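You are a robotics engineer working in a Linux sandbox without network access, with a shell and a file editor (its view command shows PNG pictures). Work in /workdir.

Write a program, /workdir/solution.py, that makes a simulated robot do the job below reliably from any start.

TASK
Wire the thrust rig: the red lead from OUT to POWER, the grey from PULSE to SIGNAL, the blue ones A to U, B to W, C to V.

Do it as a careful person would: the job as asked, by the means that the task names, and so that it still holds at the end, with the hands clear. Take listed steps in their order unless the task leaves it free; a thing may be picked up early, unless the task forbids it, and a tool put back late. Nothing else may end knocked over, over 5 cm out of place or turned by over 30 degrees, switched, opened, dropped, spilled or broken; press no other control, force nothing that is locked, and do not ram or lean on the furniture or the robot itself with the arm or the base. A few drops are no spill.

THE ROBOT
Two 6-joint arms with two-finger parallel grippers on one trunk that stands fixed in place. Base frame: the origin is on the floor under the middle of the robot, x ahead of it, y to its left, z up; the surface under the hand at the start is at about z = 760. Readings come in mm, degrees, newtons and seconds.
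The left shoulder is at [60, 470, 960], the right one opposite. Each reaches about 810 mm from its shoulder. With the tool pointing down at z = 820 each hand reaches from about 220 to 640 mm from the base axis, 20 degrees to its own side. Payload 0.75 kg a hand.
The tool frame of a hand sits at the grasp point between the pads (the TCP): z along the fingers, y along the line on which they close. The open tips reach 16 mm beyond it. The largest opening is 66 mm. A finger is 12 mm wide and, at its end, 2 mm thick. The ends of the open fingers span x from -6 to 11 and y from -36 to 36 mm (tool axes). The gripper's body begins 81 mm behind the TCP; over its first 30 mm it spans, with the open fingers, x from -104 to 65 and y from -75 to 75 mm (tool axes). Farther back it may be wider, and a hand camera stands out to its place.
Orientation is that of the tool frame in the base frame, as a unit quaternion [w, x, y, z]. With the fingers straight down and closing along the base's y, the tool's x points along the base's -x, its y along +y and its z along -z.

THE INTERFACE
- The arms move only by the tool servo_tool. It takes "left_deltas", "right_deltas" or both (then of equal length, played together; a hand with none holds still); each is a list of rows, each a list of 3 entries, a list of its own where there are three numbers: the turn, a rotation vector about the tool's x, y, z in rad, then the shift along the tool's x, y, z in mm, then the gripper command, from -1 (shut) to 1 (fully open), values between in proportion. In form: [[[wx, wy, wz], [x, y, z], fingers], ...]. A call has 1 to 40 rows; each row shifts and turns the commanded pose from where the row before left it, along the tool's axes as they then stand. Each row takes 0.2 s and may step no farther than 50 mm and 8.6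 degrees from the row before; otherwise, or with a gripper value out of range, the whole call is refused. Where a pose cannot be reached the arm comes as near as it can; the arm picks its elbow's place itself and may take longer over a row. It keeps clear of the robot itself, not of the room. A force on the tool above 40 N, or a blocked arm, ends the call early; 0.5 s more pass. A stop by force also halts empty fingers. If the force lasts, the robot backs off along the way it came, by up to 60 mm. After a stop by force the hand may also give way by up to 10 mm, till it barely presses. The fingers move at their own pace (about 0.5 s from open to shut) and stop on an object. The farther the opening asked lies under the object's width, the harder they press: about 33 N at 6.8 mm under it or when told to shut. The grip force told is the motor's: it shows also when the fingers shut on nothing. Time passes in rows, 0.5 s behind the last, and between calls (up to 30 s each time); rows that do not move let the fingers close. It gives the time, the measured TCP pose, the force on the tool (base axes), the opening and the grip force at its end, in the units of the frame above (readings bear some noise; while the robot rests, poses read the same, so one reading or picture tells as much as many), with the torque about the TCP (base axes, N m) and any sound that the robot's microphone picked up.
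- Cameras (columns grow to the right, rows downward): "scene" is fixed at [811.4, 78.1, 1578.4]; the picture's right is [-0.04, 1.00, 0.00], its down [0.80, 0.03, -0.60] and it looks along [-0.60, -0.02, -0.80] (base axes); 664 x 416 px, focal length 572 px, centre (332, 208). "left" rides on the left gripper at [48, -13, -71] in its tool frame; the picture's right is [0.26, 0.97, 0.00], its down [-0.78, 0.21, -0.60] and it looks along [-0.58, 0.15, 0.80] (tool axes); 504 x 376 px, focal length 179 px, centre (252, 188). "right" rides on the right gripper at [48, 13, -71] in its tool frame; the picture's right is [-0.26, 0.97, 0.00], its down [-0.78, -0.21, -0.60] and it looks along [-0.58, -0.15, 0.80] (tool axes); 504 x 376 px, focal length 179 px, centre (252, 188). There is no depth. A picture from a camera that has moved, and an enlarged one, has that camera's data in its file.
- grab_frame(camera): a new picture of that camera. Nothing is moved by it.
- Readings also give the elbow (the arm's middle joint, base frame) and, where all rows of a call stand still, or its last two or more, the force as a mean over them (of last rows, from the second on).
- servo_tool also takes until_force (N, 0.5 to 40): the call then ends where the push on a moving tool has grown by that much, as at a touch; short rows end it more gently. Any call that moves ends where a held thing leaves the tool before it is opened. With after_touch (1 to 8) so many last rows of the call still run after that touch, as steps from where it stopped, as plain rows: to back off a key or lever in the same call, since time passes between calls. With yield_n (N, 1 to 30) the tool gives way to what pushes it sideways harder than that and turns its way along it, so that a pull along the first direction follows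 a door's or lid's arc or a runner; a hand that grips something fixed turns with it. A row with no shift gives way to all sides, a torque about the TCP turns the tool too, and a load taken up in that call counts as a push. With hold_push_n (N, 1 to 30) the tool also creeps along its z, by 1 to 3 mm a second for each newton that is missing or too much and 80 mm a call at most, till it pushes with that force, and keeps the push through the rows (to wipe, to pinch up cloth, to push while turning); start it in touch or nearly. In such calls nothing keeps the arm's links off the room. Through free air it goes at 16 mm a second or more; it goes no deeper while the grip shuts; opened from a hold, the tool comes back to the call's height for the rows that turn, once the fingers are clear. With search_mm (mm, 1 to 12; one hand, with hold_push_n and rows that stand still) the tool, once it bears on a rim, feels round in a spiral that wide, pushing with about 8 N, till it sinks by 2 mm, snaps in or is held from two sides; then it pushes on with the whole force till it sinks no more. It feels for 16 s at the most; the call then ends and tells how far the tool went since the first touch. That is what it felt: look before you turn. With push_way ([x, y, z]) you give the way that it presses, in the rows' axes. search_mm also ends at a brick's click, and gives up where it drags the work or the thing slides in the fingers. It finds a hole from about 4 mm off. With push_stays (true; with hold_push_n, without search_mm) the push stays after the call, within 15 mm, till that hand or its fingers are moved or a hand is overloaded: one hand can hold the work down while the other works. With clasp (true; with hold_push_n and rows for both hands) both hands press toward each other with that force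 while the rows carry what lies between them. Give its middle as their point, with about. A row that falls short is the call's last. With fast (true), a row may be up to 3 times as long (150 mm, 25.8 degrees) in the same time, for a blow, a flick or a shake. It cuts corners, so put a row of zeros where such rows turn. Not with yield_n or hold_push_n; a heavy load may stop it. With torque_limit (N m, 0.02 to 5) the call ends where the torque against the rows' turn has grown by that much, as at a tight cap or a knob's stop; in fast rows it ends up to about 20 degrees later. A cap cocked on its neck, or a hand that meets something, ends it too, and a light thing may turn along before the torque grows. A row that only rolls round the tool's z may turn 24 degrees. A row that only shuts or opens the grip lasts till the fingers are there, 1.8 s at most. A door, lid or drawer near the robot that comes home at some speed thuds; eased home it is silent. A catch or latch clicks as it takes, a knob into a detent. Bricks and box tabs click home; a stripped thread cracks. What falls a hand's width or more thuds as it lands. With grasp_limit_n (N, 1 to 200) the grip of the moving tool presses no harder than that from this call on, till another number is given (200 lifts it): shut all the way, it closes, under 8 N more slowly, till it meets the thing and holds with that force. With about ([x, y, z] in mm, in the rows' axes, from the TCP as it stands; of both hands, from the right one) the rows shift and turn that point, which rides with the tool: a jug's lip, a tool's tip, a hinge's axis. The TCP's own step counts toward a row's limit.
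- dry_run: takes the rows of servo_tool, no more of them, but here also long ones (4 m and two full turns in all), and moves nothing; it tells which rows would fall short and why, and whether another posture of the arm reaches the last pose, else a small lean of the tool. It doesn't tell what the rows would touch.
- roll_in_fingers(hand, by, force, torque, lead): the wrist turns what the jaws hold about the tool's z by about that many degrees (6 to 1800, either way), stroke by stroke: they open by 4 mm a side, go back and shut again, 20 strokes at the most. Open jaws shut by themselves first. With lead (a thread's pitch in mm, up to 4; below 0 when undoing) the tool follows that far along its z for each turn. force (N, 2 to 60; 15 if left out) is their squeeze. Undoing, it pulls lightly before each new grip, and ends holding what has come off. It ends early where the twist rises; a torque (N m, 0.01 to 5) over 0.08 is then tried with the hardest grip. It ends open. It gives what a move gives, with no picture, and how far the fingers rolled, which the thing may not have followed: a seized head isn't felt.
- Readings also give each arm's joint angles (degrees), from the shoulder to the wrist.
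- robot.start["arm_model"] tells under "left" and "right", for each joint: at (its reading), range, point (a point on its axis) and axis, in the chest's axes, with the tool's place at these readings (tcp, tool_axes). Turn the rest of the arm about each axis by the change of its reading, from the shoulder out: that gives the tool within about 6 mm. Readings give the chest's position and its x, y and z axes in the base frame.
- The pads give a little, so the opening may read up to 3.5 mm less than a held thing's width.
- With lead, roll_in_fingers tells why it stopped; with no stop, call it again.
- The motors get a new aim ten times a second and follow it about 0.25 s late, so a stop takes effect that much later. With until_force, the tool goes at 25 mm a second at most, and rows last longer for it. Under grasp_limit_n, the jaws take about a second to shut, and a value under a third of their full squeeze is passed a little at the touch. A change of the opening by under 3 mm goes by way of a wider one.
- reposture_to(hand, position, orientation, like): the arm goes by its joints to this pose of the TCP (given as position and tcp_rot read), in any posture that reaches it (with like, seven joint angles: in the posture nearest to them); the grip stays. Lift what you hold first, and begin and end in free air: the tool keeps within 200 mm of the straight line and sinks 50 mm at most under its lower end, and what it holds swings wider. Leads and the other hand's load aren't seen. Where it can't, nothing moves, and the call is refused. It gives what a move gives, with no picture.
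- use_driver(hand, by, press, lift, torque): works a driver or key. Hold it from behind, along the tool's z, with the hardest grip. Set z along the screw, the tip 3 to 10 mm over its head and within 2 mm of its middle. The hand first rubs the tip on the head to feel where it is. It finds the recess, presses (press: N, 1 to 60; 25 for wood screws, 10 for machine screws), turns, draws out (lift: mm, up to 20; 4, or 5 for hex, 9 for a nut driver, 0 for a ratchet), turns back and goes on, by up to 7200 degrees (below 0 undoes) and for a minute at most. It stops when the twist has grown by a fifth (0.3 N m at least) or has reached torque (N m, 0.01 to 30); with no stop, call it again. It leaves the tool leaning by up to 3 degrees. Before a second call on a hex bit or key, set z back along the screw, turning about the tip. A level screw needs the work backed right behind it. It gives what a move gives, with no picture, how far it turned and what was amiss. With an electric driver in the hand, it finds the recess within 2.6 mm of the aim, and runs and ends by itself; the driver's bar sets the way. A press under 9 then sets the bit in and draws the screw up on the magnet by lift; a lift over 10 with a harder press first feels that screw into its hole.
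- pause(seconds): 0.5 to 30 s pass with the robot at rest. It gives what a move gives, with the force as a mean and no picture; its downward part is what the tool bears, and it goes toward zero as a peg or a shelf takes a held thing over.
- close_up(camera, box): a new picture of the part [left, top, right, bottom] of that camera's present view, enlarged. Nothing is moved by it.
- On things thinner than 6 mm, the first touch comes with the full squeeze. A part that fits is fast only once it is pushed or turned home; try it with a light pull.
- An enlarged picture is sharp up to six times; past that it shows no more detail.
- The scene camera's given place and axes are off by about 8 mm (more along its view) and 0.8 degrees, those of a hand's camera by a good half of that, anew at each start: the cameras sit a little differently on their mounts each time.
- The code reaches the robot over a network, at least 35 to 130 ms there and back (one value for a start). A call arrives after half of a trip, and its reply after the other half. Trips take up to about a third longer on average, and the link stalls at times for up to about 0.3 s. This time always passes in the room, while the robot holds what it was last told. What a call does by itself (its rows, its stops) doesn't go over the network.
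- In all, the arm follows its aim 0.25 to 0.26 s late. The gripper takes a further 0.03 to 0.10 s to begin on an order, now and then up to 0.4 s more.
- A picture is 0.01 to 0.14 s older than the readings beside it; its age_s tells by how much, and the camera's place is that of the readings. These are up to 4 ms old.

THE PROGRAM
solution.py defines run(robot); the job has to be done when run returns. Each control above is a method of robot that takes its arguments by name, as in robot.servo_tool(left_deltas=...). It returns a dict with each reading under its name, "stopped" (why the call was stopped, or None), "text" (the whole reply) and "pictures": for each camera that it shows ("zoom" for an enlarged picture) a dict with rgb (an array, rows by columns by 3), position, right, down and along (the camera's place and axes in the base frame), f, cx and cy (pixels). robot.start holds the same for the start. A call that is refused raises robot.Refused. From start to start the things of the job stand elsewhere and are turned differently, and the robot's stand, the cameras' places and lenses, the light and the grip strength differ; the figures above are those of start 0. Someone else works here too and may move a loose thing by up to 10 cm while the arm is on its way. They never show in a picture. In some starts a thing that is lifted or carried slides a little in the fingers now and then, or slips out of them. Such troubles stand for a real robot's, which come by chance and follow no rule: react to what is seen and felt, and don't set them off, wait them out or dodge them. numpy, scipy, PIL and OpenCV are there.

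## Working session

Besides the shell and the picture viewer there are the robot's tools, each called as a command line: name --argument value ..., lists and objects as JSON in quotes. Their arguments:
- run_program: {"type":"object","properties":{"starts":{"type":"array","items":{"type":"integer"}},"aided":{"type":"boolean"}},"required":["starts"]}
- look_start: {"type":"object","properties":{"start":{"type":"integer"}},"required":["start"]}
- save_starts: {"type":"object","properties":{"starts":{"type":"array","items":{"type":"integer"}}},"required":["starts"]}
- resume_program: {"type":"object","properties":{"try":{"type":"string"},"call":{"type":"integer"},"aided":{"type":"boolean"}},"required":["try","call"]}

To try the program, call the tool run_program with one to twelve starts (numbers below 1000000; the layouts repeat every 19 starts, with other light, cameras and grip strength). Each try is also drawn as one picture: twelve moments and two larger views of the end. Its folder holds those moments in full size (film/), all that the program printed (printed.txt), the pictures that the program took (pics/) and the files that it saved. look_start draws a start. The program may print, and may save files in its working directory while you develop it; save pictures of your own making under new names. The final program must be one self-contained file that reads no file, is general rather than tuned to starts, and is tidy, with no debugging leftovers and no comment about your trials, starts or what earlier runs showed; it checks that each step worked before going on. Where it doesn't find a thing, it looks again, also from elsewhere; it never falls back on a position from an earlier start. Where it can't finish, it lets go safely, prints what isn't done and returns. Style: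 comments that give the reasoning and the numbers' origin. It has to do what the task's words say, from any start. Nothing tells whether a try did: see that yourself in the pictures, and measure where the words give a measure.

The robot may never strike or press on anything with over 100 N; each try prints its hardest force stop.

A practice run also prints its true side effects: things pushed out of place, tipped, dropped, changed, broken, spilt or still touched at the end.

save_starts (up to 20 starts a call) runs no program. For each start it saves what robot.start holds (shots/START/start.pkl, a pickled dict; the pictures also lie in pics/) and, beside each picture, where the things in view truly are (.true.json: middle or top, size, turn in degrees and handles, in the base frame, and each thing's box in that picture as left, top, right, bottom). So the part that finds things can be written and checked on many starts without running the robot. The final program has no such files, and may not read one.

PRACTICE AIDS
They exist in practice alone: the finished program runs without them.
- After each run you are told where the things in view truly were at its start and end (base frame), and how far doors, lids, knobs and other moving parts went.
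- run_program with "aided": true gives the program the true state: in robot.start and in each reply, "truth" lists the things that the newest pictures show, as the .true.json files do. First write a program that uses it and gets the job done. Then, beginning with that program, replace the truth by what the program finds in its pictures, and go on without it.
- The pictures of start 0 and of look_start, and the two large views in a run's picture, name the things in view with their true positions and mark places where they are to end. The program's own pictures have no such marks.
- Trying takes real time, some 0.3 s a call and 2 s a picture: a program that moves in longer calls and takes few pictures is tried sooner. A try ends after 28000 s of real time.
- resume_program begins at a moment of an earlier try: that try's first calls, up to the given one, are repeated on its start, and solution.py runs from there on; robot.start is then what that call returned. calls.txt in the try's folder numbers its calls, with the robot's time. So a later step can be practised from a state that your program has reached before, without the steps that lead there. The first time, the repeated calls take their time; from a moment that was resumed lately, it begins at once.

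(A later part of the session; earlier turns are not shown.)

View /workdir/v/m.png

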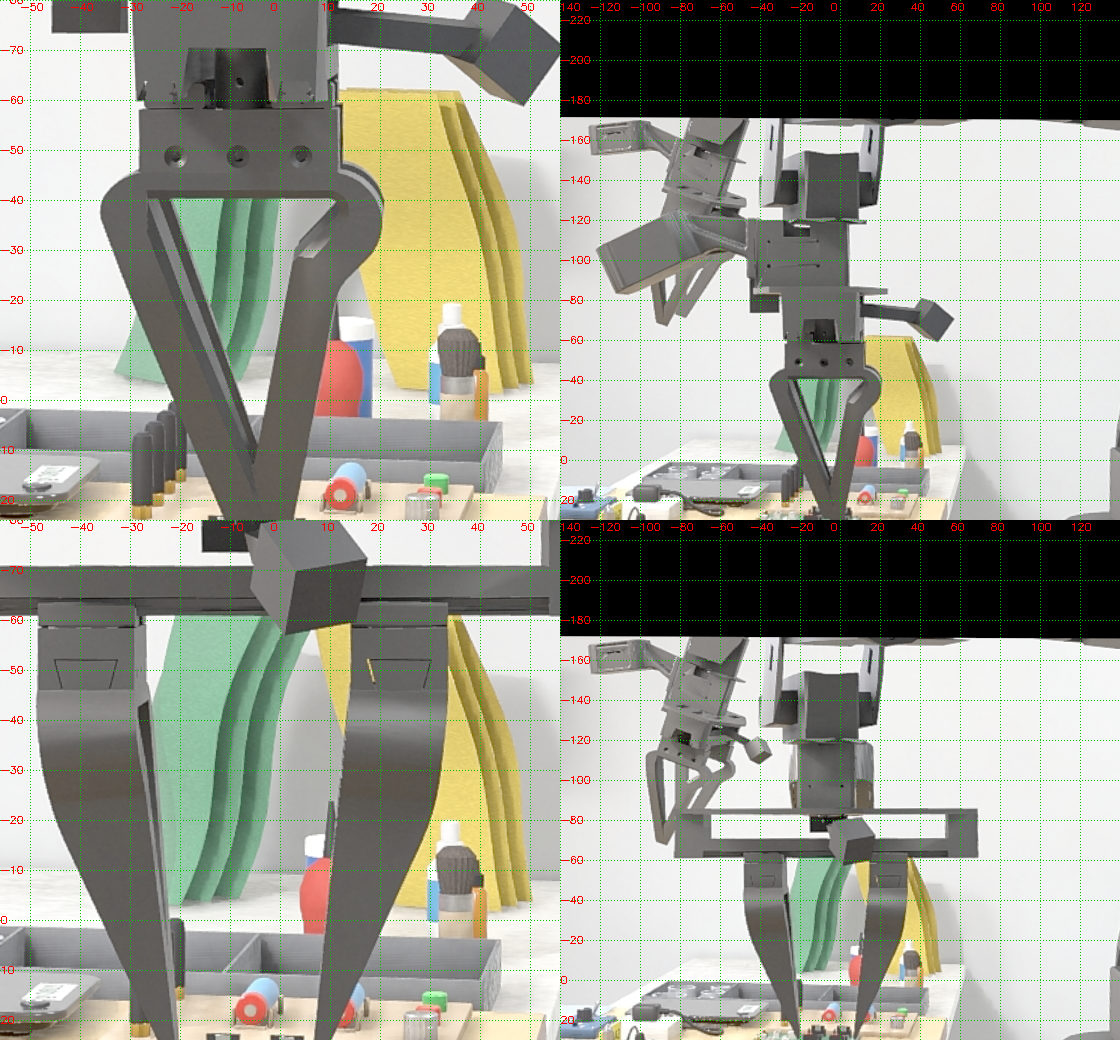

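```bash
cd /workdir && ls && cat build.py && cat src/05_dbg.py src/10_head.py src/20_arm.py
```

```text
build.py
exp
lib.py
mont.py
old
pics
runs
shots
solution.py
src
start0
v
viz.py
"""build.py dbg|final|<exp file>: concatenates src/ into solution.py (and lib.py for offline use)."""
import sys,glob,re
mode=sys.argv[1]
parts=[open(f).read().rstrip()+'\n' for f in sorted(glob.glob('src/*.py')) if 'dbg' not in f]
code='\n\n'.join(parts);dbg=open('src/05_dbg.py').read()
open('lib.py','w').write(dbg+code+'''
def revive(o,arms):
    if isinstance(o,dict):
        if 'VIEW' in o:
            v=View.__new__(View);v.__dict__.update(o);v.arm=arms[o['side']];v.rgb=cv2.imdecode(o['jpg'],1);return v
        if 'PLUG' in o:
            v=Plug.__new__(Plug);v.__dict__.update({k:revive(x,arms) for k,x in o.items()});return v
        return {k:revive(x,arms) for k,x in o.items()}
    if isinstance(o,list):return [revive(x,arms) for x in o]
    return o
def load(run):
    K=pickle.load(open(run+'/keep.pkl','rb'));st=K.pop('start');arms={s:Arm(st,s) for s in('left','right')}
    return revive(K,arms),arms
''')
if mode=='final':
    code=''.join(l for l in code.splitlines(True) if not l.rstrip().endswith('# DBG'))
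else:
    if mode!='dbg':code+='\n\n'+open(mode).read()
    code=dbg+code+'''
_run=run
def run(robot):
    KEEP['start']={k:v for k,v in robot.start.items()};t=time.time();c=time.process_time()
    try:_run(Spy(robot))
    except Exception:
        import traceback;log(0,traceback.format_exc());print(traceback.format_exc()[-900:])
    finally:log(0,'real',time.time()-t,'cpu',time.process_time()-c);flush()
'''
open('solution.py','w').write(code)
import pickle, time, os
import numpy as np
np.set_printoptions(precision=2, suppress=True, linewidth=200)
LOG = []
RADII = []
KEEP = {}
STATE = {"calls": 0, "clock": 0}
def log(level, *a):
    LOG.append((level, "[%d %.0fs] " % (STATE["calls"], STATE["clock"]) + " ".join("%.2f" % x if isinstance(x, float) else str(x) for x in a)))
def log_reply(body, short):
    r = body.reply
    STATE["clock"] = r["clock"]
    extra = {k: v for k, v in r.items() if not k.startswith(("left_", "right_", "chest")) and k not in ("clock", "text", "pictures", "truth", "stopped", "stops so far") and "allow" not in k}
    if short or extra: log(1, "REPLY", r["stopped"], extra)
class Spy:
    def __init__(s, robot): s.r = robot; s.start = robot.start; s.Refused = robot.Refused
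    def __getattr__(s, n):
        f = getattr(s.r, n)
        def g(**k):
            o = f(**k); STATE["calls"] += 1
            if o.get("truth") and o.get("pictures"): STATE["truth"] = o["truth"]
            return o
        return g
def plain(o):
    if type(o).__name__ == "View":
        return dict(VIEW=1, side=o.arm.side, jpg=cv2.imencode(".jpg", o.rgb, [cv2.IMWRITE_JPEG_QUALITY, 97, cv2.IMWRITE_JPEG_SAMPLING_FACTOR, cv2.IMWRITE_JPEG_SAMPLING_FACTOR_444])[1], **{k: v for k, v in o.__dict__.items() if k in ("nominal_f", "centre", "width", "q", "tcp", "tool", "place", "axes", "f")})
    if type(o).__name__ == "Plug": return dict(PLUG=1, **{k: plain(v) for k, v in o.__dict__.items()})
    if isinstance(o, dict): return {k: plain(v) for k, v in o.items()}
    if isinstance(o, (list, tuple)): return [plain(v) for v in o]
    if isinstance(o, np.ndarray): return o.copy()
    return o
def keep(tag, **k):
    KEEP.setdefault(tag, []).append(plain(dict(k, call=STATE["calls"], truth=STATE.get("truth"))))
def flush():
    open("log.txt", "w").write("\n".join("%d %s" % l for l in LOG))
    pickle.dump(KEEP, open("keep.pkl", "wb"))
"""Wire the thrust rig with two soft, poorly calibrated arms.

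Units are mm, N and radians unless a name or comment says degrees.
"""
import itertools

import cv2
import numpy as np
from scipy import ndimage
from scipy.spatial import cKDTree
from scipy.spatial.transform import Rotation

DEG = np.pi / 180
UP = np.array([0.0, 0.0, 1.0])
TABLE_Z = 760.0

# The rig, measured in rectified pictures: four boxes screwed down in one row, their fronts in one
# plane. Each socket: its colour and its place along the row, leftwards from A.
SOCKETS = {
    "OUT": ("red", 245.0), "PULSE": ("grey", 155.0), "POWER": ("red", 84.0), "SIGNAL": ("grey", 42.0),
    "A": ("blue", 0.0), "B": ("blue", -42.0), "C": ("blue", -84.0),
    "U": ("blue", -151.0), "V": ("blue", -195.0), "W": ("blue", -239.0),
}
SOCKET_HEIGHT = 35.0
RING_RADIUS = 8.2
HOLE_RADIUS = 3.3


class Trouble(Exception):
    """A step did not work; the message says what was seen."""


def unit(v):
    v = np.asarray(v, float)
    return v / np.maximum(np.linalg.norm(v, axis=-1, keepdims=True), 1e-12)


def turn(vector):
    """The matrix of a rotation vector."""
    return cv2.Rodrigues(np.asarray(vector, float))[0]


def turn_vector(matrix):
    return cv2.Rodrigues(matrix)[0].ravel()


def cross(a, b):
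    """np.cross without its overhead, which would dominate the kinematics."""
    return a[..., [1, 2, 0]] * b[..., [2, 0, 1]] - a[..., [2, 0, 1]] * b[..., [1, 2, 0]]


def wrap(angle):
    return (angle + np.pi) % (2 * np.pi) - np.pi


def hand_axes(yaw, pitch, roll=0.0):
    """Tool axes of a hand whose camera looks towards yaw, its fingers pitched that way from straight down."""
    return turn(UP * yaw) @ turn([roll, 0, 0]) @ turn([0, -pitch, 0]) @ np.diag([-1.0, 1.0, -1.0])
# ---------------------------------------------------------------------------------------------------
# Arms
# ---------------------------------------------------------------------------------------------------

JOINTS = [0, 1, 3, 4, 5, 6]  # the third of the seven readings is a dummy
LEVER = np.array([480.0, 500.0, 480.0, 170.0, 200.0, 60.0])  # mm that a held pin moves per radian
FINGER_CORNER = np.array([9.4, 0.0, 16.0])  # of a shut finger's tip, on the camera's side (tool frame)

# What is unknown of an arm, as standard deviations: six joint offsets, six sags (per N m of weight),
# six backlashes (taken up by the weight), the camera's shift and turn on its mount, its focal length.
ARM_SPREAD = np.r_[np.array([0.6, 0.6, 0.6, 2.5, 2.5, 2.5]) * DEG,
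                   np.array([1e-3, 0.05, 0.05, 0.3, 0.3, 0.3]) * DEG,
                   np.array([1e-3, 1e-3, 1e-3, 0.1, 0.1, 0.15]) * DEG,
                   [5.0] * 3, [0.4 * DEG] * 3, 0.001]


class Arm:
    """One arm: its kinematics as read, its calibration and the pose that it was last told to take."""

    def __init__(self, start, side):
        self.side = side
        self.sign = 1 if side == "left" else -1
        model = start["arm_model"][side]
        chest = np.array(start["chest position"], float)
        self.zero = np.radians(model["at"])[JOINTS]
        self.limits = np.radians(model["range"])[JOINTS]
        self.points = np.array(model["point"])[JOINTS] + chest
        self.axes = unit(np.array(model["axis"])[JOINTS])
        self.tcp = np.array(model["tcp"]) + chest
        self.tool = Rotation.from_matrix(np.array(model["tool_axes"]).T).as_matrix()
        place, axes = picture_pose(start["pictures"][side])
        self.eye_place = self.tool.T @ (place - self.tcp)
        self.eye_axes = self.tool.T @ axes
        self.errors = np.zeros(len(ARM_SPREAD))
        # A joint only moves once its aim leads it by this much (backwards, forwards); learnt as it moves.
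        self.lag = np.array([[-0.15, -1.25, -0.5, -0.4, -0.3, -0.25], [0.15, 0.7, 0.35, 0.2, 0.3, 0.25]]) * DEG
        self.q = self.zero.copy()
        self.aim = self.zero.copy()
        self.read(start)
        self.opening = self.width

    def chain(self, q):
        """TCP, tool axes, and a point and the direction of each joint's axis."""
        axes, shift = np.eye(3), np.zeros(3)
        points, directions = np.empty((6, 3)), np.empty((6, 3))
        for j in range(6):
            points[j], directions[j] = axes @ self.points[j] + shift, axes @ self.axes[j]
            axes = axes @ turn(self.axes[j] * (q[j] - self.zero[j]))
            shift = points[j] - axes @ self.points[j]
        return axes @ self.tcp + shift, axes @ self.tool, points, directions

    def jacobian(self, q, point=None):
        tcp, _, points, directions = self.chain(q)
        return np.vstack([cross(directions, (tcp if point is None else point) - points).T, directions.T])

    def error_terms(self, q):
        """What offset, sag and backlash are multiplied by. The masses are rough; the fit scales them."""
        tcp, axes, points, directions = self.chain(q)
        masses = ((1, 0.8, (points[1] + points[2]) / 2), (2, 0.7, (points[2] + points[4]) / 2),
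                  (5, 1.0, tcp + axes @ [-10, 0, -120]))
        weight = sum(-0.0098 * mass * cross(directions, centre - points)[:, 2] * (np.arange(6) <= link)
                     for link, mass, centre in masses)
        return np.array([np.ones(6), weight, np.tanh(weight / [1, 1, 1, 0.1, 0.1, 0.02])])

    def true_joints(self, q):
        return q + (self.errors[:18].reshape(3, 6) * self.error_terms(q)).sum(0)

    def pose(self, q=None):
        """Where the tool truly is at these readings."""
        return self.chain(self.true_joints(self.q if q is None else q))[:2]

    def eye(self):
        """The camera's true pose in the tool frame."""
        return self.eye_place + self.errors[18:21], turn(self.errors[21:24]) @ self.eye_axes

    def unbent(self, place, axes, seed):
        """Joint angles of the ideal arm for a pose, in the seed's posture, and how far off they leave it."""
        q = seed.copy()
        for _ in range(40):
            tcp, now, points, directions = self.chain(q)
            miss = np.r_[place - tcp, 200 * turn_vector(axes @ now.T)]
            if np.abs(miss).max() < 0.01:
                break
            jac = np.vstack([cross(directions, tcp - points).T, 200 * directions.T])
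            step = np.linalg.solve(jac.T @ jac + 4 * np.eye(6), jac.T @ miss)
            q += step * min(1.0, 0.5 / np.abs(step).max())
        return q, np.abs(miss).max()

    def solve(self, place, axes):
        """Readings at which the tool truly has this pose, or None. The elbow stays up and the wrist bent
        down, and both stay away from straight, where the robot's own solver would lose the path."""
        place = np.asarray(place, float)
        out = place - 200 * axes[:, 2] - self.points[1]
        bearing = np.arctan2(out[1], out[0])
        yaw = np.arctan2(-axes[0, 1], axes[1, 1])
        seed = np.array([-self.sign * bearing, 0.3, 1.7, 0.0, 1.1, self.sign * wrap(yaw - bearing)])
        true, miss = self.unbent(place, axes, seed)
        true[5] = wrap(true[5])
        q = 2 * true - self.true_joints(true)
        q += true - self.true_joints(q)
        inside = np.all(q > self.limits[:, 0] + 4 * DEG) and np.all(q < self.limits[:, 1] - 4 * DEG)
        return q if miss < 0.05 and inside and q[2] > 32 * DEG and q[4] > 14 * DEG and abs(q[3]) < 110 * DEG else None

    def read(self, reply):
        """Take a reply's readings. Angles come rounded to 0.1 degrees, which is 1 mm at the hand, so they
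        are refined with the TCP's place, which comes to 0.1 mm."""
        q = np.radians(reply[self.side + "_joint angles"])[JOINTS]
        jac = self.jacobian(q)[:3]
        miss = np.array(reply[self.side + "_position"]) - self.chain(q)[0]
        self.q = q + jac.T @ np.linalg.solve(jac @ jac.T + 100.0 ** 2 * np.eye(3), miss)
        self.width = reply[self.side + "_width"]
        self.force = np.array(reply.get(self.side + "_mean force", reply[self.side + "_force"]), float)

    def row(self, q_from, q_to):
        place, axes = self.chain(q_from)[:2]
        next_place, next_axes = self.chain(q_to)[:2]
        return [turn_vector(axes.T @ next_axes).tolist(), (axes.T @ (next_place - place)).tolist(),
                float(np.clip(self.opening / 33.0 - 1, -1, 1))]


def picture_pose(picture):
    axes = np.column_stack([picture["right"], picture["down"], picture["along"]])
    return np.array(picture["position"], float), Rotation.from_matrix(axes).as_matrix()


class View:
    """A hand camera's picture with the camera's calibrated pose."""

    def __init__(self, arm, picture):
        self.arm = arm
        self.rgb = np.ascontiguousarray(picture["rgb"], np.uint8)
        self.nominal_f = picture["f"]
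        self.centre = np.array([picture["cx"], picture["cy"]]) - 0.5  # pixel centres at whole numbers
        self.width = arm.width
        place, axes = picture_pose(picture)
        tool = axes @ arm.eye_axes.T
        self.q = arm.unbent(place - tool @ arm.eye_place, tool, arm.q)[0]
        self.locate()

    def locate(self):
        self.tcp, self.tool = self.arm.pose(self.q)
        place, axes = self.arm.eye()
        self.place, self.axes = self.tcp + self.tool @ place, self.tool @ axes
        self.f = self.nominal_f * (1 + self.arm.errors[24])

    def fingertip(self, side):
        return self.tcp + self.tool @ (FINGER_CORNER + [0, side * self.width / 2, 0])

    def project(self, points):
        local = (np.asarray(points) - self.place) @ self.axes
        return local[..., :2] / np.maximum(local[..., 2:], 1e-3) * self.f + self.centre

    def rays(self, pixels):
        flat = (np.asarray(pixels, float) - self.centre) / self.f
        return unit(np.concatenate([flat, np.ones_like(flat[..., :1])], -1) @ self.axes.T)

    def inside(self, pixels, margin=0):
        return np.all((pixels >= margin) & (pixels <= np.array(self.rgb.shape[1::-1]) - 1 - margin), -1)

    def sample(self, points):
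        """The colours seen at a two-dimensional array of points."""
        pixels = np.clip(self.project(points), -9999, 9999).astype(np.float32)
        return cv2.remap(self.rgb.astype(np.float32), pixels, None, cv2.INTER_LINEAR, borderMode=cv2.BORDER_REPLICATE)


class Body:
    """Both arms: moves given as joint angles, and pictures."""

    def __init__(self, robot):
        self.robot = robot
        self.left, self.right = self.arms = Arm(robot.start, "left"), Arm(robot.start, "right")
        self.lens = {arm: robot.start["pictures"][arm.side] for arm in self.arms}
        self.reply = robot.start

    def other(self, arm):
        return self.right if arm is self.left else self.left

    def play(self, paths, **options):
        """Run equally long lists of joint aims, a row each. Tells whether all rows ran."""
        length = len(next(iter(paths.values())))
        for first in range(0, length, 40):
            rows = {}
            for arm, path in paths.items():
                aims = [arm.aim] + list(path[first:first + 40])
                rows[arm.side + "_deltas"] = [arm.row(a, b) for a, b in zip(aims, aims[1:])]
            self.reply = self.robot.servo_tool(**rows, **options)
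            for arm in self.arms:
                arm.read(self.reply)
            short = self.reply["stopped"] or any("out of reach" in key for key in self.reply)
            log_reply(self, short)  # DBG
            for arm, path in paths.items():
                # A call that ends early leaves the aim about where the arm is.
                arm.aim = arm.q.copy() if short else np.array(path[first:first + 40][-1])
            if short:
                return False
        return True

    def move(self, goals, step=35.0, rest=1, **options):
        """Go straight in joint space through each arm's list of goals, at most step mm a row."""
        paths = {}
        for arm, stations in goals.items():
            path = [arm.aim]
            for goal in np.atleast_2d(stations):
                change = goal - path[-1]
                speeds = np.array([arm.jacobian(path[-1] + part * change) @ change for part in (0, 0.5, 1)])
                rows = max(np.linalg.norm(speeds[:, :3], axis=1).max() / step,
                           np.linalg.norm(speeds[:, 3:], axis=1).max() / (7 * DEG))
                path += list(np.linspace(path[-1], goal, int(rows) + 2)[1:])
            paths[arm] = path[1:]
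        length = max(map(len, paths.values())) + rest
        return self.play({arm: path + path[-1:] * (length - len(path)) for arm, path in paths.items()}, **options)

    def lead_to(self, arm, goal, slack, step=20.0):
        """Aim each joint past its goal by its lag, so that friction leaves it on the goal. A joint that is
        within slack mm is eased off instead, or it would creep on."""
        before = arm.q.copy()
        forwards = (goal > before).astype(int)
        needed = np.abs(goal - before) * LEVER > slack
        middle = arm.lag.mean(0)
        aim = np.where(needed, goal + arm.lag[forwards, range(6)], before + middle)
        if not self.move({arm: aim}, step):
            return False
        change = np.where(needed, np.clip(arm.aim - arm.q - arm.lag[forwards, range(6)], -0.4 * DEG, 0.4 * DEG), 0)
        arm.lag[forwards, range(6)] += 0.7 * change
        arm.lag[1 - forwards, range(6)] += 0.2 * change
        arm.lag = np.sort(arm.lag, axis=0)
        return True

    def settle(self, arm, goal, within=0.5, tries=6):
        """Bring the hand to the goal in free air; returns by how many mm it is still off."""
        for attempt in range(tries + 1):
            miss = arm.jacobian(goal) @ (goal - arm.q)
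            off = max(np.linalg.norm(miss[:3]), 50 * np.linalg.norm(miss[3:]))
            log(2, "settle", attempt, miss[:3], miss[3:] / DEG)  # DBG
            if off < within or attempt == tries or not self.lead_to(arm, goal, 0.4 * within):
                return off

    def grip(self, arm, opening, **options):
        arm.opening = opening
        self.play({arm: [arm.aim] * 3}, **options)

    def look(self, arm, points=None, margin=0.0):
        """A picture; given points, enlarged to show just them and margin mm around."""
        if points is None:
            return View(arm, self.robot.grab_frame(camera=arm.side)["pictures"][arm.side])
        lens = self.lens[arm]
        size = np.array(lens["rgb"].shape[1::-1], float)
        (tcp, tool), (place, axes) = arm.pose(), arm.eye()
        local = (np.atleast_2d(points) - tcp - tool @ place) @ tool @ axes
        depth = np.maximum(local[:, 2:], 10.0)
        pixels = local[:, :2] / depth * lens["f"] + [lens["cx"], lens["cy"]]
        pad = margin * lens["f"] * np.linalg.norm(local, axis=1, keepdims=True) / depth ** 2
        low, high = np.clip((pixels - pad).min(0), 0, size), np.clip((pixels + pad).max(0), 0, size)
        half = size / 2 * np.clip(((high - low) / size).max(), 1 / 6, 1)  # sharp up to six times
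        middle = np.clip((low + high) / 2, half, size - half)
        box = np.round(np.r_[middle - half, middle + half]).astype(int).tolist()
        return View(arm, self.robot.close_up(camera=arm.side, box=box)["pictures"]["zoom"])
```

```bash
cd /workdir && cat src/30_rig.py src/40_plug.py
```

```text
# ---------------------------------------------------------------------------------------------------
# The rig, and the calibration of the arms on its rings
# ---------------------------------------------------------------------------------------------------

def ring_shade(rgb, colour):
    """A grey picture in which rings of this colour stand out bright from their box."""
    r, g, b = np.moveaxis(rgb.astype(np.float32), -1, 0)
    return {"red": r - (g + b) / 2, "blue": b - r, "grey": np.minimum(r, b)}[colour]


def ring_match(shade, pixels_per_mm):
    """How well a ring with its hole and a margin of box fits at each pixel (correlation)."""
    half = int(11 * pixels_per_mm)
    radius = np.hypot(*np.mgrid[-half:half + 1, -half:half + 1]) / pixels_per_mm
    ring = ndimage.gaussian_filter(((radius > HOLE_RADIUS) & (radius < RING_RADIUS)).astype(np.float32), 0.8)
    return np.pad(cv2.matchTemplate(shade, ring, cv2.TM_CCOEFF_NORMED), half)


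def peaks(score, least, spacing, most):
    """Rows and columns of the highest local maxima."""
    found = np.argwhere((score > least) & (score == ndimage.maximum_filter(score, spacing)))
    return found[np.argsort(-score[tuple(found.T)])[:most]]


def spot_rings(view):
    """Find the row of sockets with no idea where it is: {name: pixel}. The picture is laid on an upright
    plane ahead, where rings come out round; a ring's name follows from the row's colours and spacing."""
    z, y = np.meshgrid(np.arange(880.0, 700, -1), np.arange(480.0, -480, -1), indexing="ij")
    plane = np.stack([np.full_like(y, 470.0), y, z], -1)
    flat, shown = view.sample(plane), view.inside(view.project(plane), 4)
    spots = {}
    for colour in ("red", "grey", "blue"):
        shade = ring_shade(flat, colour)
        match = np.max([ring_match(shade, scale) for scale in (0.7, 0.85, 1.0, 1.2, 1.45)], 0)
        contrast = ndimage.gaussian_filter(shade, 4) - ndimage.minimum_filter(ndimage.gaussian_filter(shade, 2), 27)
        spots[colour] = peaks(match * shown * (contrast > 10), 0.5, 15, 30).astype(float)
    best = {}
    for a, b in itertools.permutations(spots["blue"], 2):
        if not (25 < b[1] - a[1] < 70 and abs(b[0] - a[0]) < 15):
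            continue
        row = {"A": a, "B": b}
        for name in ("C", "SIGNAL", "POWER", "U", "V", "W", "PULSE", "OUT"):
            colour, along = SOCKETS[name]
            near = sorted(row, key=lambda known: abs(SOCKETS[known][1] - along))[:3]
            slope, guess = np.polyfit([SOCKETS[n][1] - along for n in near], [row[n] for n in near], 1)
            gaps = np.linalg.norm(spots[colour] - guess, axis=1)
            if len(gaps) and gaps.min() < 0.16 * np.linalg.norm(slope) * abs(SOCKETS[near[0]][1] - along):
                row[name] = spots[colour][gaps.argmin()]
        if len(row) > len(best):
            best = row
    return {name: view.project(plane[int(r), int(c)]) for name, (r, c) in best.items()} if len(best) >= 6 else {}


def finger_corners(view):
    """{side: pixel} of the fingertips' corners, which stand out dark against the table."""
    value = cv2.GaussianBlur(view.rgb.max(2), (0, 0), 1.0)
    grid = np.stack(np.meshgrid(*map(np.arange, value.shape[::-1])), -1)
    corners = {}
    for side in (-1, 1):
        corner, within, beyond = view.project(
            view.fingertip(side) + np.array([[0, 0, 0], [-4, 4 * side, -8], [3, -2 * side, 0]]) @ view.tool.T)
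        size = np.linalg.norm(beyond - corner)
        near = np.linalg.norm(grid - corner, axis=2) < 2 * size
        if not view.inside(within) or not near.any():
            continue
        level = (float(value[int(within[1]), int(within[0])]) + np.percentile(value[near], 70)) / 2
        finger = grid[ndimage.binary_opening(near & (value < level))]
        if 0.05 < len(finger) / near.sum() < 0.45:
            out = finger @ unit(beyond - corner)
            found = finger[out > out.max() - 0.8].mean(0)
            if np.linalg.norm(found - corner) < size:
                corners[side] = found
    return corners


class Rig:
    """The rig's place, fitted together with the arms' errors to every ring that has been sighted."""

    # Socket A and the row's turn: anywhere ahead on the table, facing the robot.
    GUESS = np.array([470.0, 0.0, TABLE_Z + SOCKET_HEIGHT, 0.0])
    SPREAD = np.array([150.0, 150.0, 1.0, 0.5])

    def __init__(self, arms):
        self.arms = arms
        self.state = self.GUESS.copy()
        self.sightings = []

    @property
    def yaw(self):
        return self.state[3]

    @property
    def axes(self):
        """Columns: into the sockets, leftwards along the row, up."""
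        return turn(UP * self.yaw)

    @property
    def table(self):
        return self.state[2] - SOCKET_HEIGHT

    def world(self, local):
        return np.asarray(local, float) @ self.axes.T + self.state[:3]

    def local(self, points):
        return (np.asarray(points) - self.state[:3]) @ self.axes

    def socket(self, name):
        return self.world([0, SOCKETS[name][1], 0])

    def measure_ring(self, view, name, reach):
        """The middle of a ring in the front's plane, sought within reach mm of where it should be."""
        middle, face = self.socket(name), self.axes[:, 1:].T
        if not view.inside(view.project(middle), 5) or unit(middle - view.place) @ self.axes[:, 0] < 0.25:
            return None
        steps = np.arange(-reach - 11, reach + 11.1, 0.5)
        grid = middle + np.stack(np.meshgrid(steps, steps), -1) @ face
        match = ring_match(ring_shade(view.sample(grid), SOCKETS[name][0]), 2.0)
        if match.max() < 0.55:
            return None
        middle = grid[np.unravel_index(match.argmax(), match.shape)]
        angles = np.arange(60) * 6 * DEG
        spokes = np.column_stack([np.cos(angles), np.sin(angles)])
        radii = RING_RADIUS + np.linspace(-2.2, 2.2, 23)
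        for _ in range(2):
            points = middle + (spokes @ face)[:, None] * radii[:, None]
            seen = view.sample(points)
            inner, outer = seen[:, :3].mean(1), seen[:, -3:].mean(1)
            ring, box = np.median(inner, 0), np.median(outer, 0)
            contrast = np.linalg.norm(ring - box) + 1e-6
            # Spokes that do not run from the ring's colour into the box's are covered by something.
            clear = ((np.linalg.norm(inner - ring, axis=1) < 0.3 * contrast)
                     & (np.linalg.norm(outer - box, axis=1) < 0.3 * contrast)
                     & view.inside(view.project(points[:, -1])))
            share = np.clip(((seen - box) @ (ring - box) / contrast ** 2 - 0.25) * 2, 0, 1)
            edge = radii[0] + (share.sum(1) - 0.5) * (radii[1] - radii[0])
            design = np.column_stack([spokes, np.ones(len(spokes))])
            for limit in (0.8, 0.4, 0.3):
                if clear.sum() < 36 or contrast < 15:
                    return None
                circle = np.linalg.lstsq(design[clear], edge[clear], rcond=None)[0]
                clear &= np.abs(design @ circle - edge) < limit + 0.02 * reach
            middle = middle + circle[:2] @ face
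        RADII.append(circle[2])  # DBG
        return middle if abs(circle[2] - RING_RADIUS) < 0.7 + 0.03 * reach else None

    def sight(self, view, reach=4.0, names=SOCKETS):
        """Add the rings that a view shows to the fit; returns how many there were."""
        found = {name: self.measure_ring(view, name, reach) for name in names}
        pixels = {name: view.project(middle) for name, middle in found.items() if middle is not None}
        if pixels:
            self.sightings.append((view, pixels, 0.15))
            self.fit()
        return len(pixels)

    def fit(self, rounds=2):
        """Gauss-Newton on the rig's place and both arms' errors, each scaled by its spread."""
        count = len(ARM_SPREAD)
        spread = np.r_[self.SPREAD, ARM_SPREAD, ARM_SPREAD]
        for _ in range(rounds):
            now = np.r_[self.state - self.GUESS, self.arms[0].errors, self.arms[1].errors] / spread
            normal, pull, self.misses = np.eye(len(now)), -now, []
            for view, pixels, noise in self.sightings:
                rig_part, arm_part, miss = self.linearise(view, pixels)
                jac = np.zeros((len(miss), len(now)))
                first = 4 + count * self.arms.index(view.arm)
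                jac[:, :4], jac[:, first:first + count] = rig_part, arm_part
                jac *= spread
                # Besides each ring's own noise, the whole view is off by what the model leaves out.
                wobble = arm_part[:, 18:24] * ([0.1] * 3 + [0.03 * DEG] * 3)
                weight = np.linalg.inv(noise ** 2 * np.eye(len(miss)) + wobble @ wobble.T)
                weight /= np.sqrt(1 + miss @ weight @ miss / (4 * len(miss)))
                normal += jac.T @ weight @ jac
                pull = pull + jac.T @ weight @ miss
                self.misses.append(np.sqrt(np.mean(miss ** 2)) / view.f)
            step = np.linalg.solve(normal, pull) * spread
            self.state += step[:4]
            self.arms[0].errors += step[4:4 + count]
            self.arms[1].errors += step[4 + count:]
        self.cov = np.linalg.inv(normal) * np.outer(spread, spread)  # DBG
        for view, _, _ in self.sightings:
            view.locate()

    def linearise(self, view, pixels):
        """How a view's rings move with the rig's and the arm's unknowns, and their present misses."""
        view.locate()
        arm = view.arm
        rings = np.array([self.socket(name) if name in SOCKETS else view.fingertip(name) for name in pixels])
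        local = (rings - view.place) @ view.axes
        lens = np.zeros((len(rings), 2, 3))
        lens[:, 0, 0] = lens[:, 1, 1] = 1
        lens[:, :, 2] = -local[:, :2] / local[:, 2:]
        lens = lens * (view.f / local[:, 2, None, None]) @ view.axes.T
        _, _, points, directions = arm.chain(arm.true_joints(view.q))
        joints = -lens @ cross(directions, rings[:, None] - points).transpose(0, 2, 1)
        swivel = -lens @ cross(view.tool.T, (rings - view.place)[:, None]).transpose(0, 2, 1)
        shown = view.project(rings)
        arm_part = np.concatenate([joints * term for term in arm.error_terms(view.q)]
                                  + [-lens @ view.tool, swivel, (shown - view.centre)[..., None]], 2)
        rig_part = np.concatenate([lens, lens @ cross(UP, rings - self.state[:3])[..., None]], 2)
        rides_along = [name not in SOCKETS for name in pixels]
        rig_part[rides_along], arm_part[rides_along, :, :18] = 0, 0
        miss = (np.array(list(pixels.values())) - shown).ravel()
        return rig_part.reshape(len(miss), -1), arm_part.reshape(len(miss), -1), miss
# ---------------------------------------------------------------------------------------------------
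# Plugs in pictures
# ---------------------------------------------------------------------------------------------------

# A plug, measured in enlarged pictures. Its frame sits in the middle of the shoulder that comes to lie
# against the box, x along the pin. Behind the square body a round boot leads into the cable.
BODY_LENGTH = 25.0
BODY_HALF = 6.5
BOOT_LENGTH = 9.0
PIN_LENGTH = {"red": 11.0, "grey": 15.0, "blue": 13.0}


def plug_solids(length=BODY_LENGTH, half=BODY_HALF, bevel=1.1, boot=BOOT_LENGTH, thick=4.5, thin=2.9):
    """Corner points of the plug's two convex parts, the body and the boot."""
    signs = np.array(list(itertools.product((-1, 1), repeat=3)))
    body = [signs * (np.array([length / 2, half, half]) - bevel * (1 - face)) for face in np.eye(3)]
    around = np.arange(12) * 30 * DEG
    rims = [np.column_stack([np.full(12, x), radius * np.cos(around), radius * np.sin(around)])
            for x, radius in ((-length, thick), (-length - boot, thin))]
    return np.vstack(body) - [length / 2, 0, 0], np.vstack(rims)


SOLIDS = plug_solids()


def ramp(value, zero, one):
    return np.clip((value - zero) / (one - zero), 0, 1)


def likeness(rgb, colour):
    """From 0 to 1, how much each pixel looks like a lead of this colour. Ratios of the channels are used
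    since exposure varies: blue to red is about 0.55 on the wood, 1.05 on grey and over 2 on blue."""
    r, g, b = np.moveaxis(np.log(np.asarray(rgb, np.float32) + 8), -1, 0)
    if colour == "red":
        return ramp(r - g, 0.45, 0.7) * ramp(g - b, 0.55, 0.35)
    if colour == "blue":
        return ramp(b - r, 0.3, 0.55) * ramp(b - g, 0.1, 0.25)
    return (ramp(b - r, -0.33, -0.17) * ramp(b - r, 0.42, 0.28) * ramp(np.abs(g - (r + b) / 2), 0.2, 0.1)
            * ramp(g, np.log(55), np.log(85)))


class Plug:
    """A plug's pose. support is the share of its outline that the pictures bore out."""

    def __init__(self, colour, place, axes, support=0.0):
        self.colour, self.place, self.axes, self.support = colour, np.array(place, float), np.array(axes), support

    def at(self, along):
        return self.place + np.multiply.outer(along, self.axes[:, 0])

    @property
    def middle(self):
        return self.at(-BODY_LENGTH / 2)

    @property
    def tip(self):
        return self.at(PIN_LENGTH[self.colour])

    @property
    def tail(self):
        return self.at(-BODY_LENGTH - BOOT_LENGTH)

    @property
    def heading(self):
        return np.arctan2(self.axes[1, 0], self.axes[0, 0])

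    def outline(self, view):
        """Points every millimetre along the silhouette in a view, and its outward normals in the picture."""
        solids = [solid @ self.axes.T + self.place for solid in SOLIDS]
        hulls = []
        for solid in solids:
            corners = solid[cv2.convexHull(view.project(solid).astype(np.float32), returnPoints=False).ravel()]
            pixels = view.project(corners)
            sides = np.roll(pixels, -1, 0) - pixels
            hulls.append((corners, pixels, np.linalg.norm(sides, axis=1), unit(sides[:, ::-1] * [1, -1])))
        scale = view.f / max((self.middle - view.place) @ view.axes[:, 2], 10.0)
        points, normals = [], []
        for (corners, _, lengths, outwards), (_, other, _, other_outwards) in zip(hulls, hulls[::-1]):
            ends = np.cumsum(lengths)
            marks = np.arange(scale / 2, min(ends[-1], 200 * scale), scale)
            side = np.searchsorted(ends, marks)
            back = ((ends[side] - marks) / lengths[side])[:, None]
            along = back * corners[side] + (1 - back) * np.roll(corners, -1, 0)[side]
            free = ((view.project(along)[:, None] - other) * other_outwards).sum(2).max(1) > 0.7 * scale
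            points.append(along[free])
            normals.append(outwards[side][free])
        return np.vstack(points), np.vstack(normals), scale


def find_edges(view, colour, points, normals, scale, reach):
    """For each outline point, how many mm outwards the plug's colour ends, and how clearly (0 to 1)."""
    steps = np.arange(-reach - 1.2, reach + 1.21, 0.15)
    pixels = view.project(points)[:, None] + normals[:, None] * (steps * scale)[:, None]
    along = normals[:, None, ::-1] * [1, -1] * 0.35 * scale
    seen = np.mean([cv2.remap(view.rgb, (pixels + k * along).astype(np.float32), None, cv2.INTER_LINEAR,
                              borderMode=cv2.BORDER_REPLICATE) for k in (-1, 0, 1)], 0)
    seen = ndimage.gaussian_filter1d(seen, 1.5, axis=1)
    like = likeness(seen, colour)
    change = np.linalg.norm(np.sqrt(seen[:, 10:-6]) - np.sqrt(seen[:, 6:-10]), axis=2)
    inner, outer = np.maximum(like[:, :-16], like[:, 3:-13]), like[:, 16:]
    strength = change * inner * (1 - (0.6 if colour == "grey" else 0.9) * outer)
    steps = steps[8:-8]
    best = (strength * np.exp(-0.5 * (steps / reach) ** 2)).argmax(1)
    rows = np.arange(len(best))
    near = np.clip(best[:, None] + np.arange(-3, 4), 0, len(steps) - 1)
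    weights = strength[rows[:, None], near] ** 2 + 1e-9
    clear = ramp(strength[rows, best], 0.15, 0.6) * view.inside(pixels[:, len(steps) // 2], 3)
    return (steps[near] * weights).sum(1) / weights.sum(1), clear


def fit_plug(guess, views, spread, reaches=(4, 3, 2, 1.5, 1, 1), hidden=None):
    """Pull a plug's outline onto the edges in the views. spread tells how far the guess may be off: along
    the plug's axes at its middle (mm), then about them (degrees). hidden(view, points) marks covered points."""
    plug = Plug(guess.colour, guess.place, guess.axes)
    stiffness = 1 / (np.array(spread) * ([1] * 3 + [DEG] * 3)) ** 2
    for reach in reaches:
        moved = np.r_[guess.axes.T @ (plug.middle - guess.middle), turn_vector(guess.axes.T @ plug.axes)]
        normal, pull, borne = np.diag(stiffness), -stiffness * moved, []
        for view in views:
            points, normals, scale = plug.outline(view)
            shown = view.inside(view.project(points), 3)
            if hidden:
                shown &= ~hidden(view, points)
            if shown.sum() < 8:
                continue
            points, normals = points[shown], normals[shown]
            offsets, clear = find_edges(view, plug.colour, points, normals, scale, reach)
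            slopes = np.column_stack([((view.project(points + 0.1 * axis) - view.project(points)) * normals).sum(1)
                                      for axis in guess.axes.T]) / (0.1 * scale)
            jac = np.hstack([slopes, cross((points - plug.middle) @ guess.axes, slopes)])
            weights = clear / (1 + (offsets / (0.35 * reach)) ** 2) / 0.5 ** 2
            normal += (jac.T * weights) @ jac
            pull = pull + (jac.T * weights) @ offsets
            borne.extend(clear * (np.abs(offsets) < 0.6))
        step = np.linalg.solve(normal, pull)
        middle = plug.middle + guess.axes @ step[:3]
        plug.axes = turn(guess.axes @ step[3:]) @ plug.axes
        plug.place = middle + plug.axes[:, 0] * BODY_LENGTH / 2
        plug.support = float(np.sum(borne) / max(len(borne), 30))
    return plug


def lying_plug(colour, middle, heading):
    axes = turn(UP * heading)
    return Plug(colour, middle + axes[:, 0] * BODY_LENGTH / 2, axes)
```

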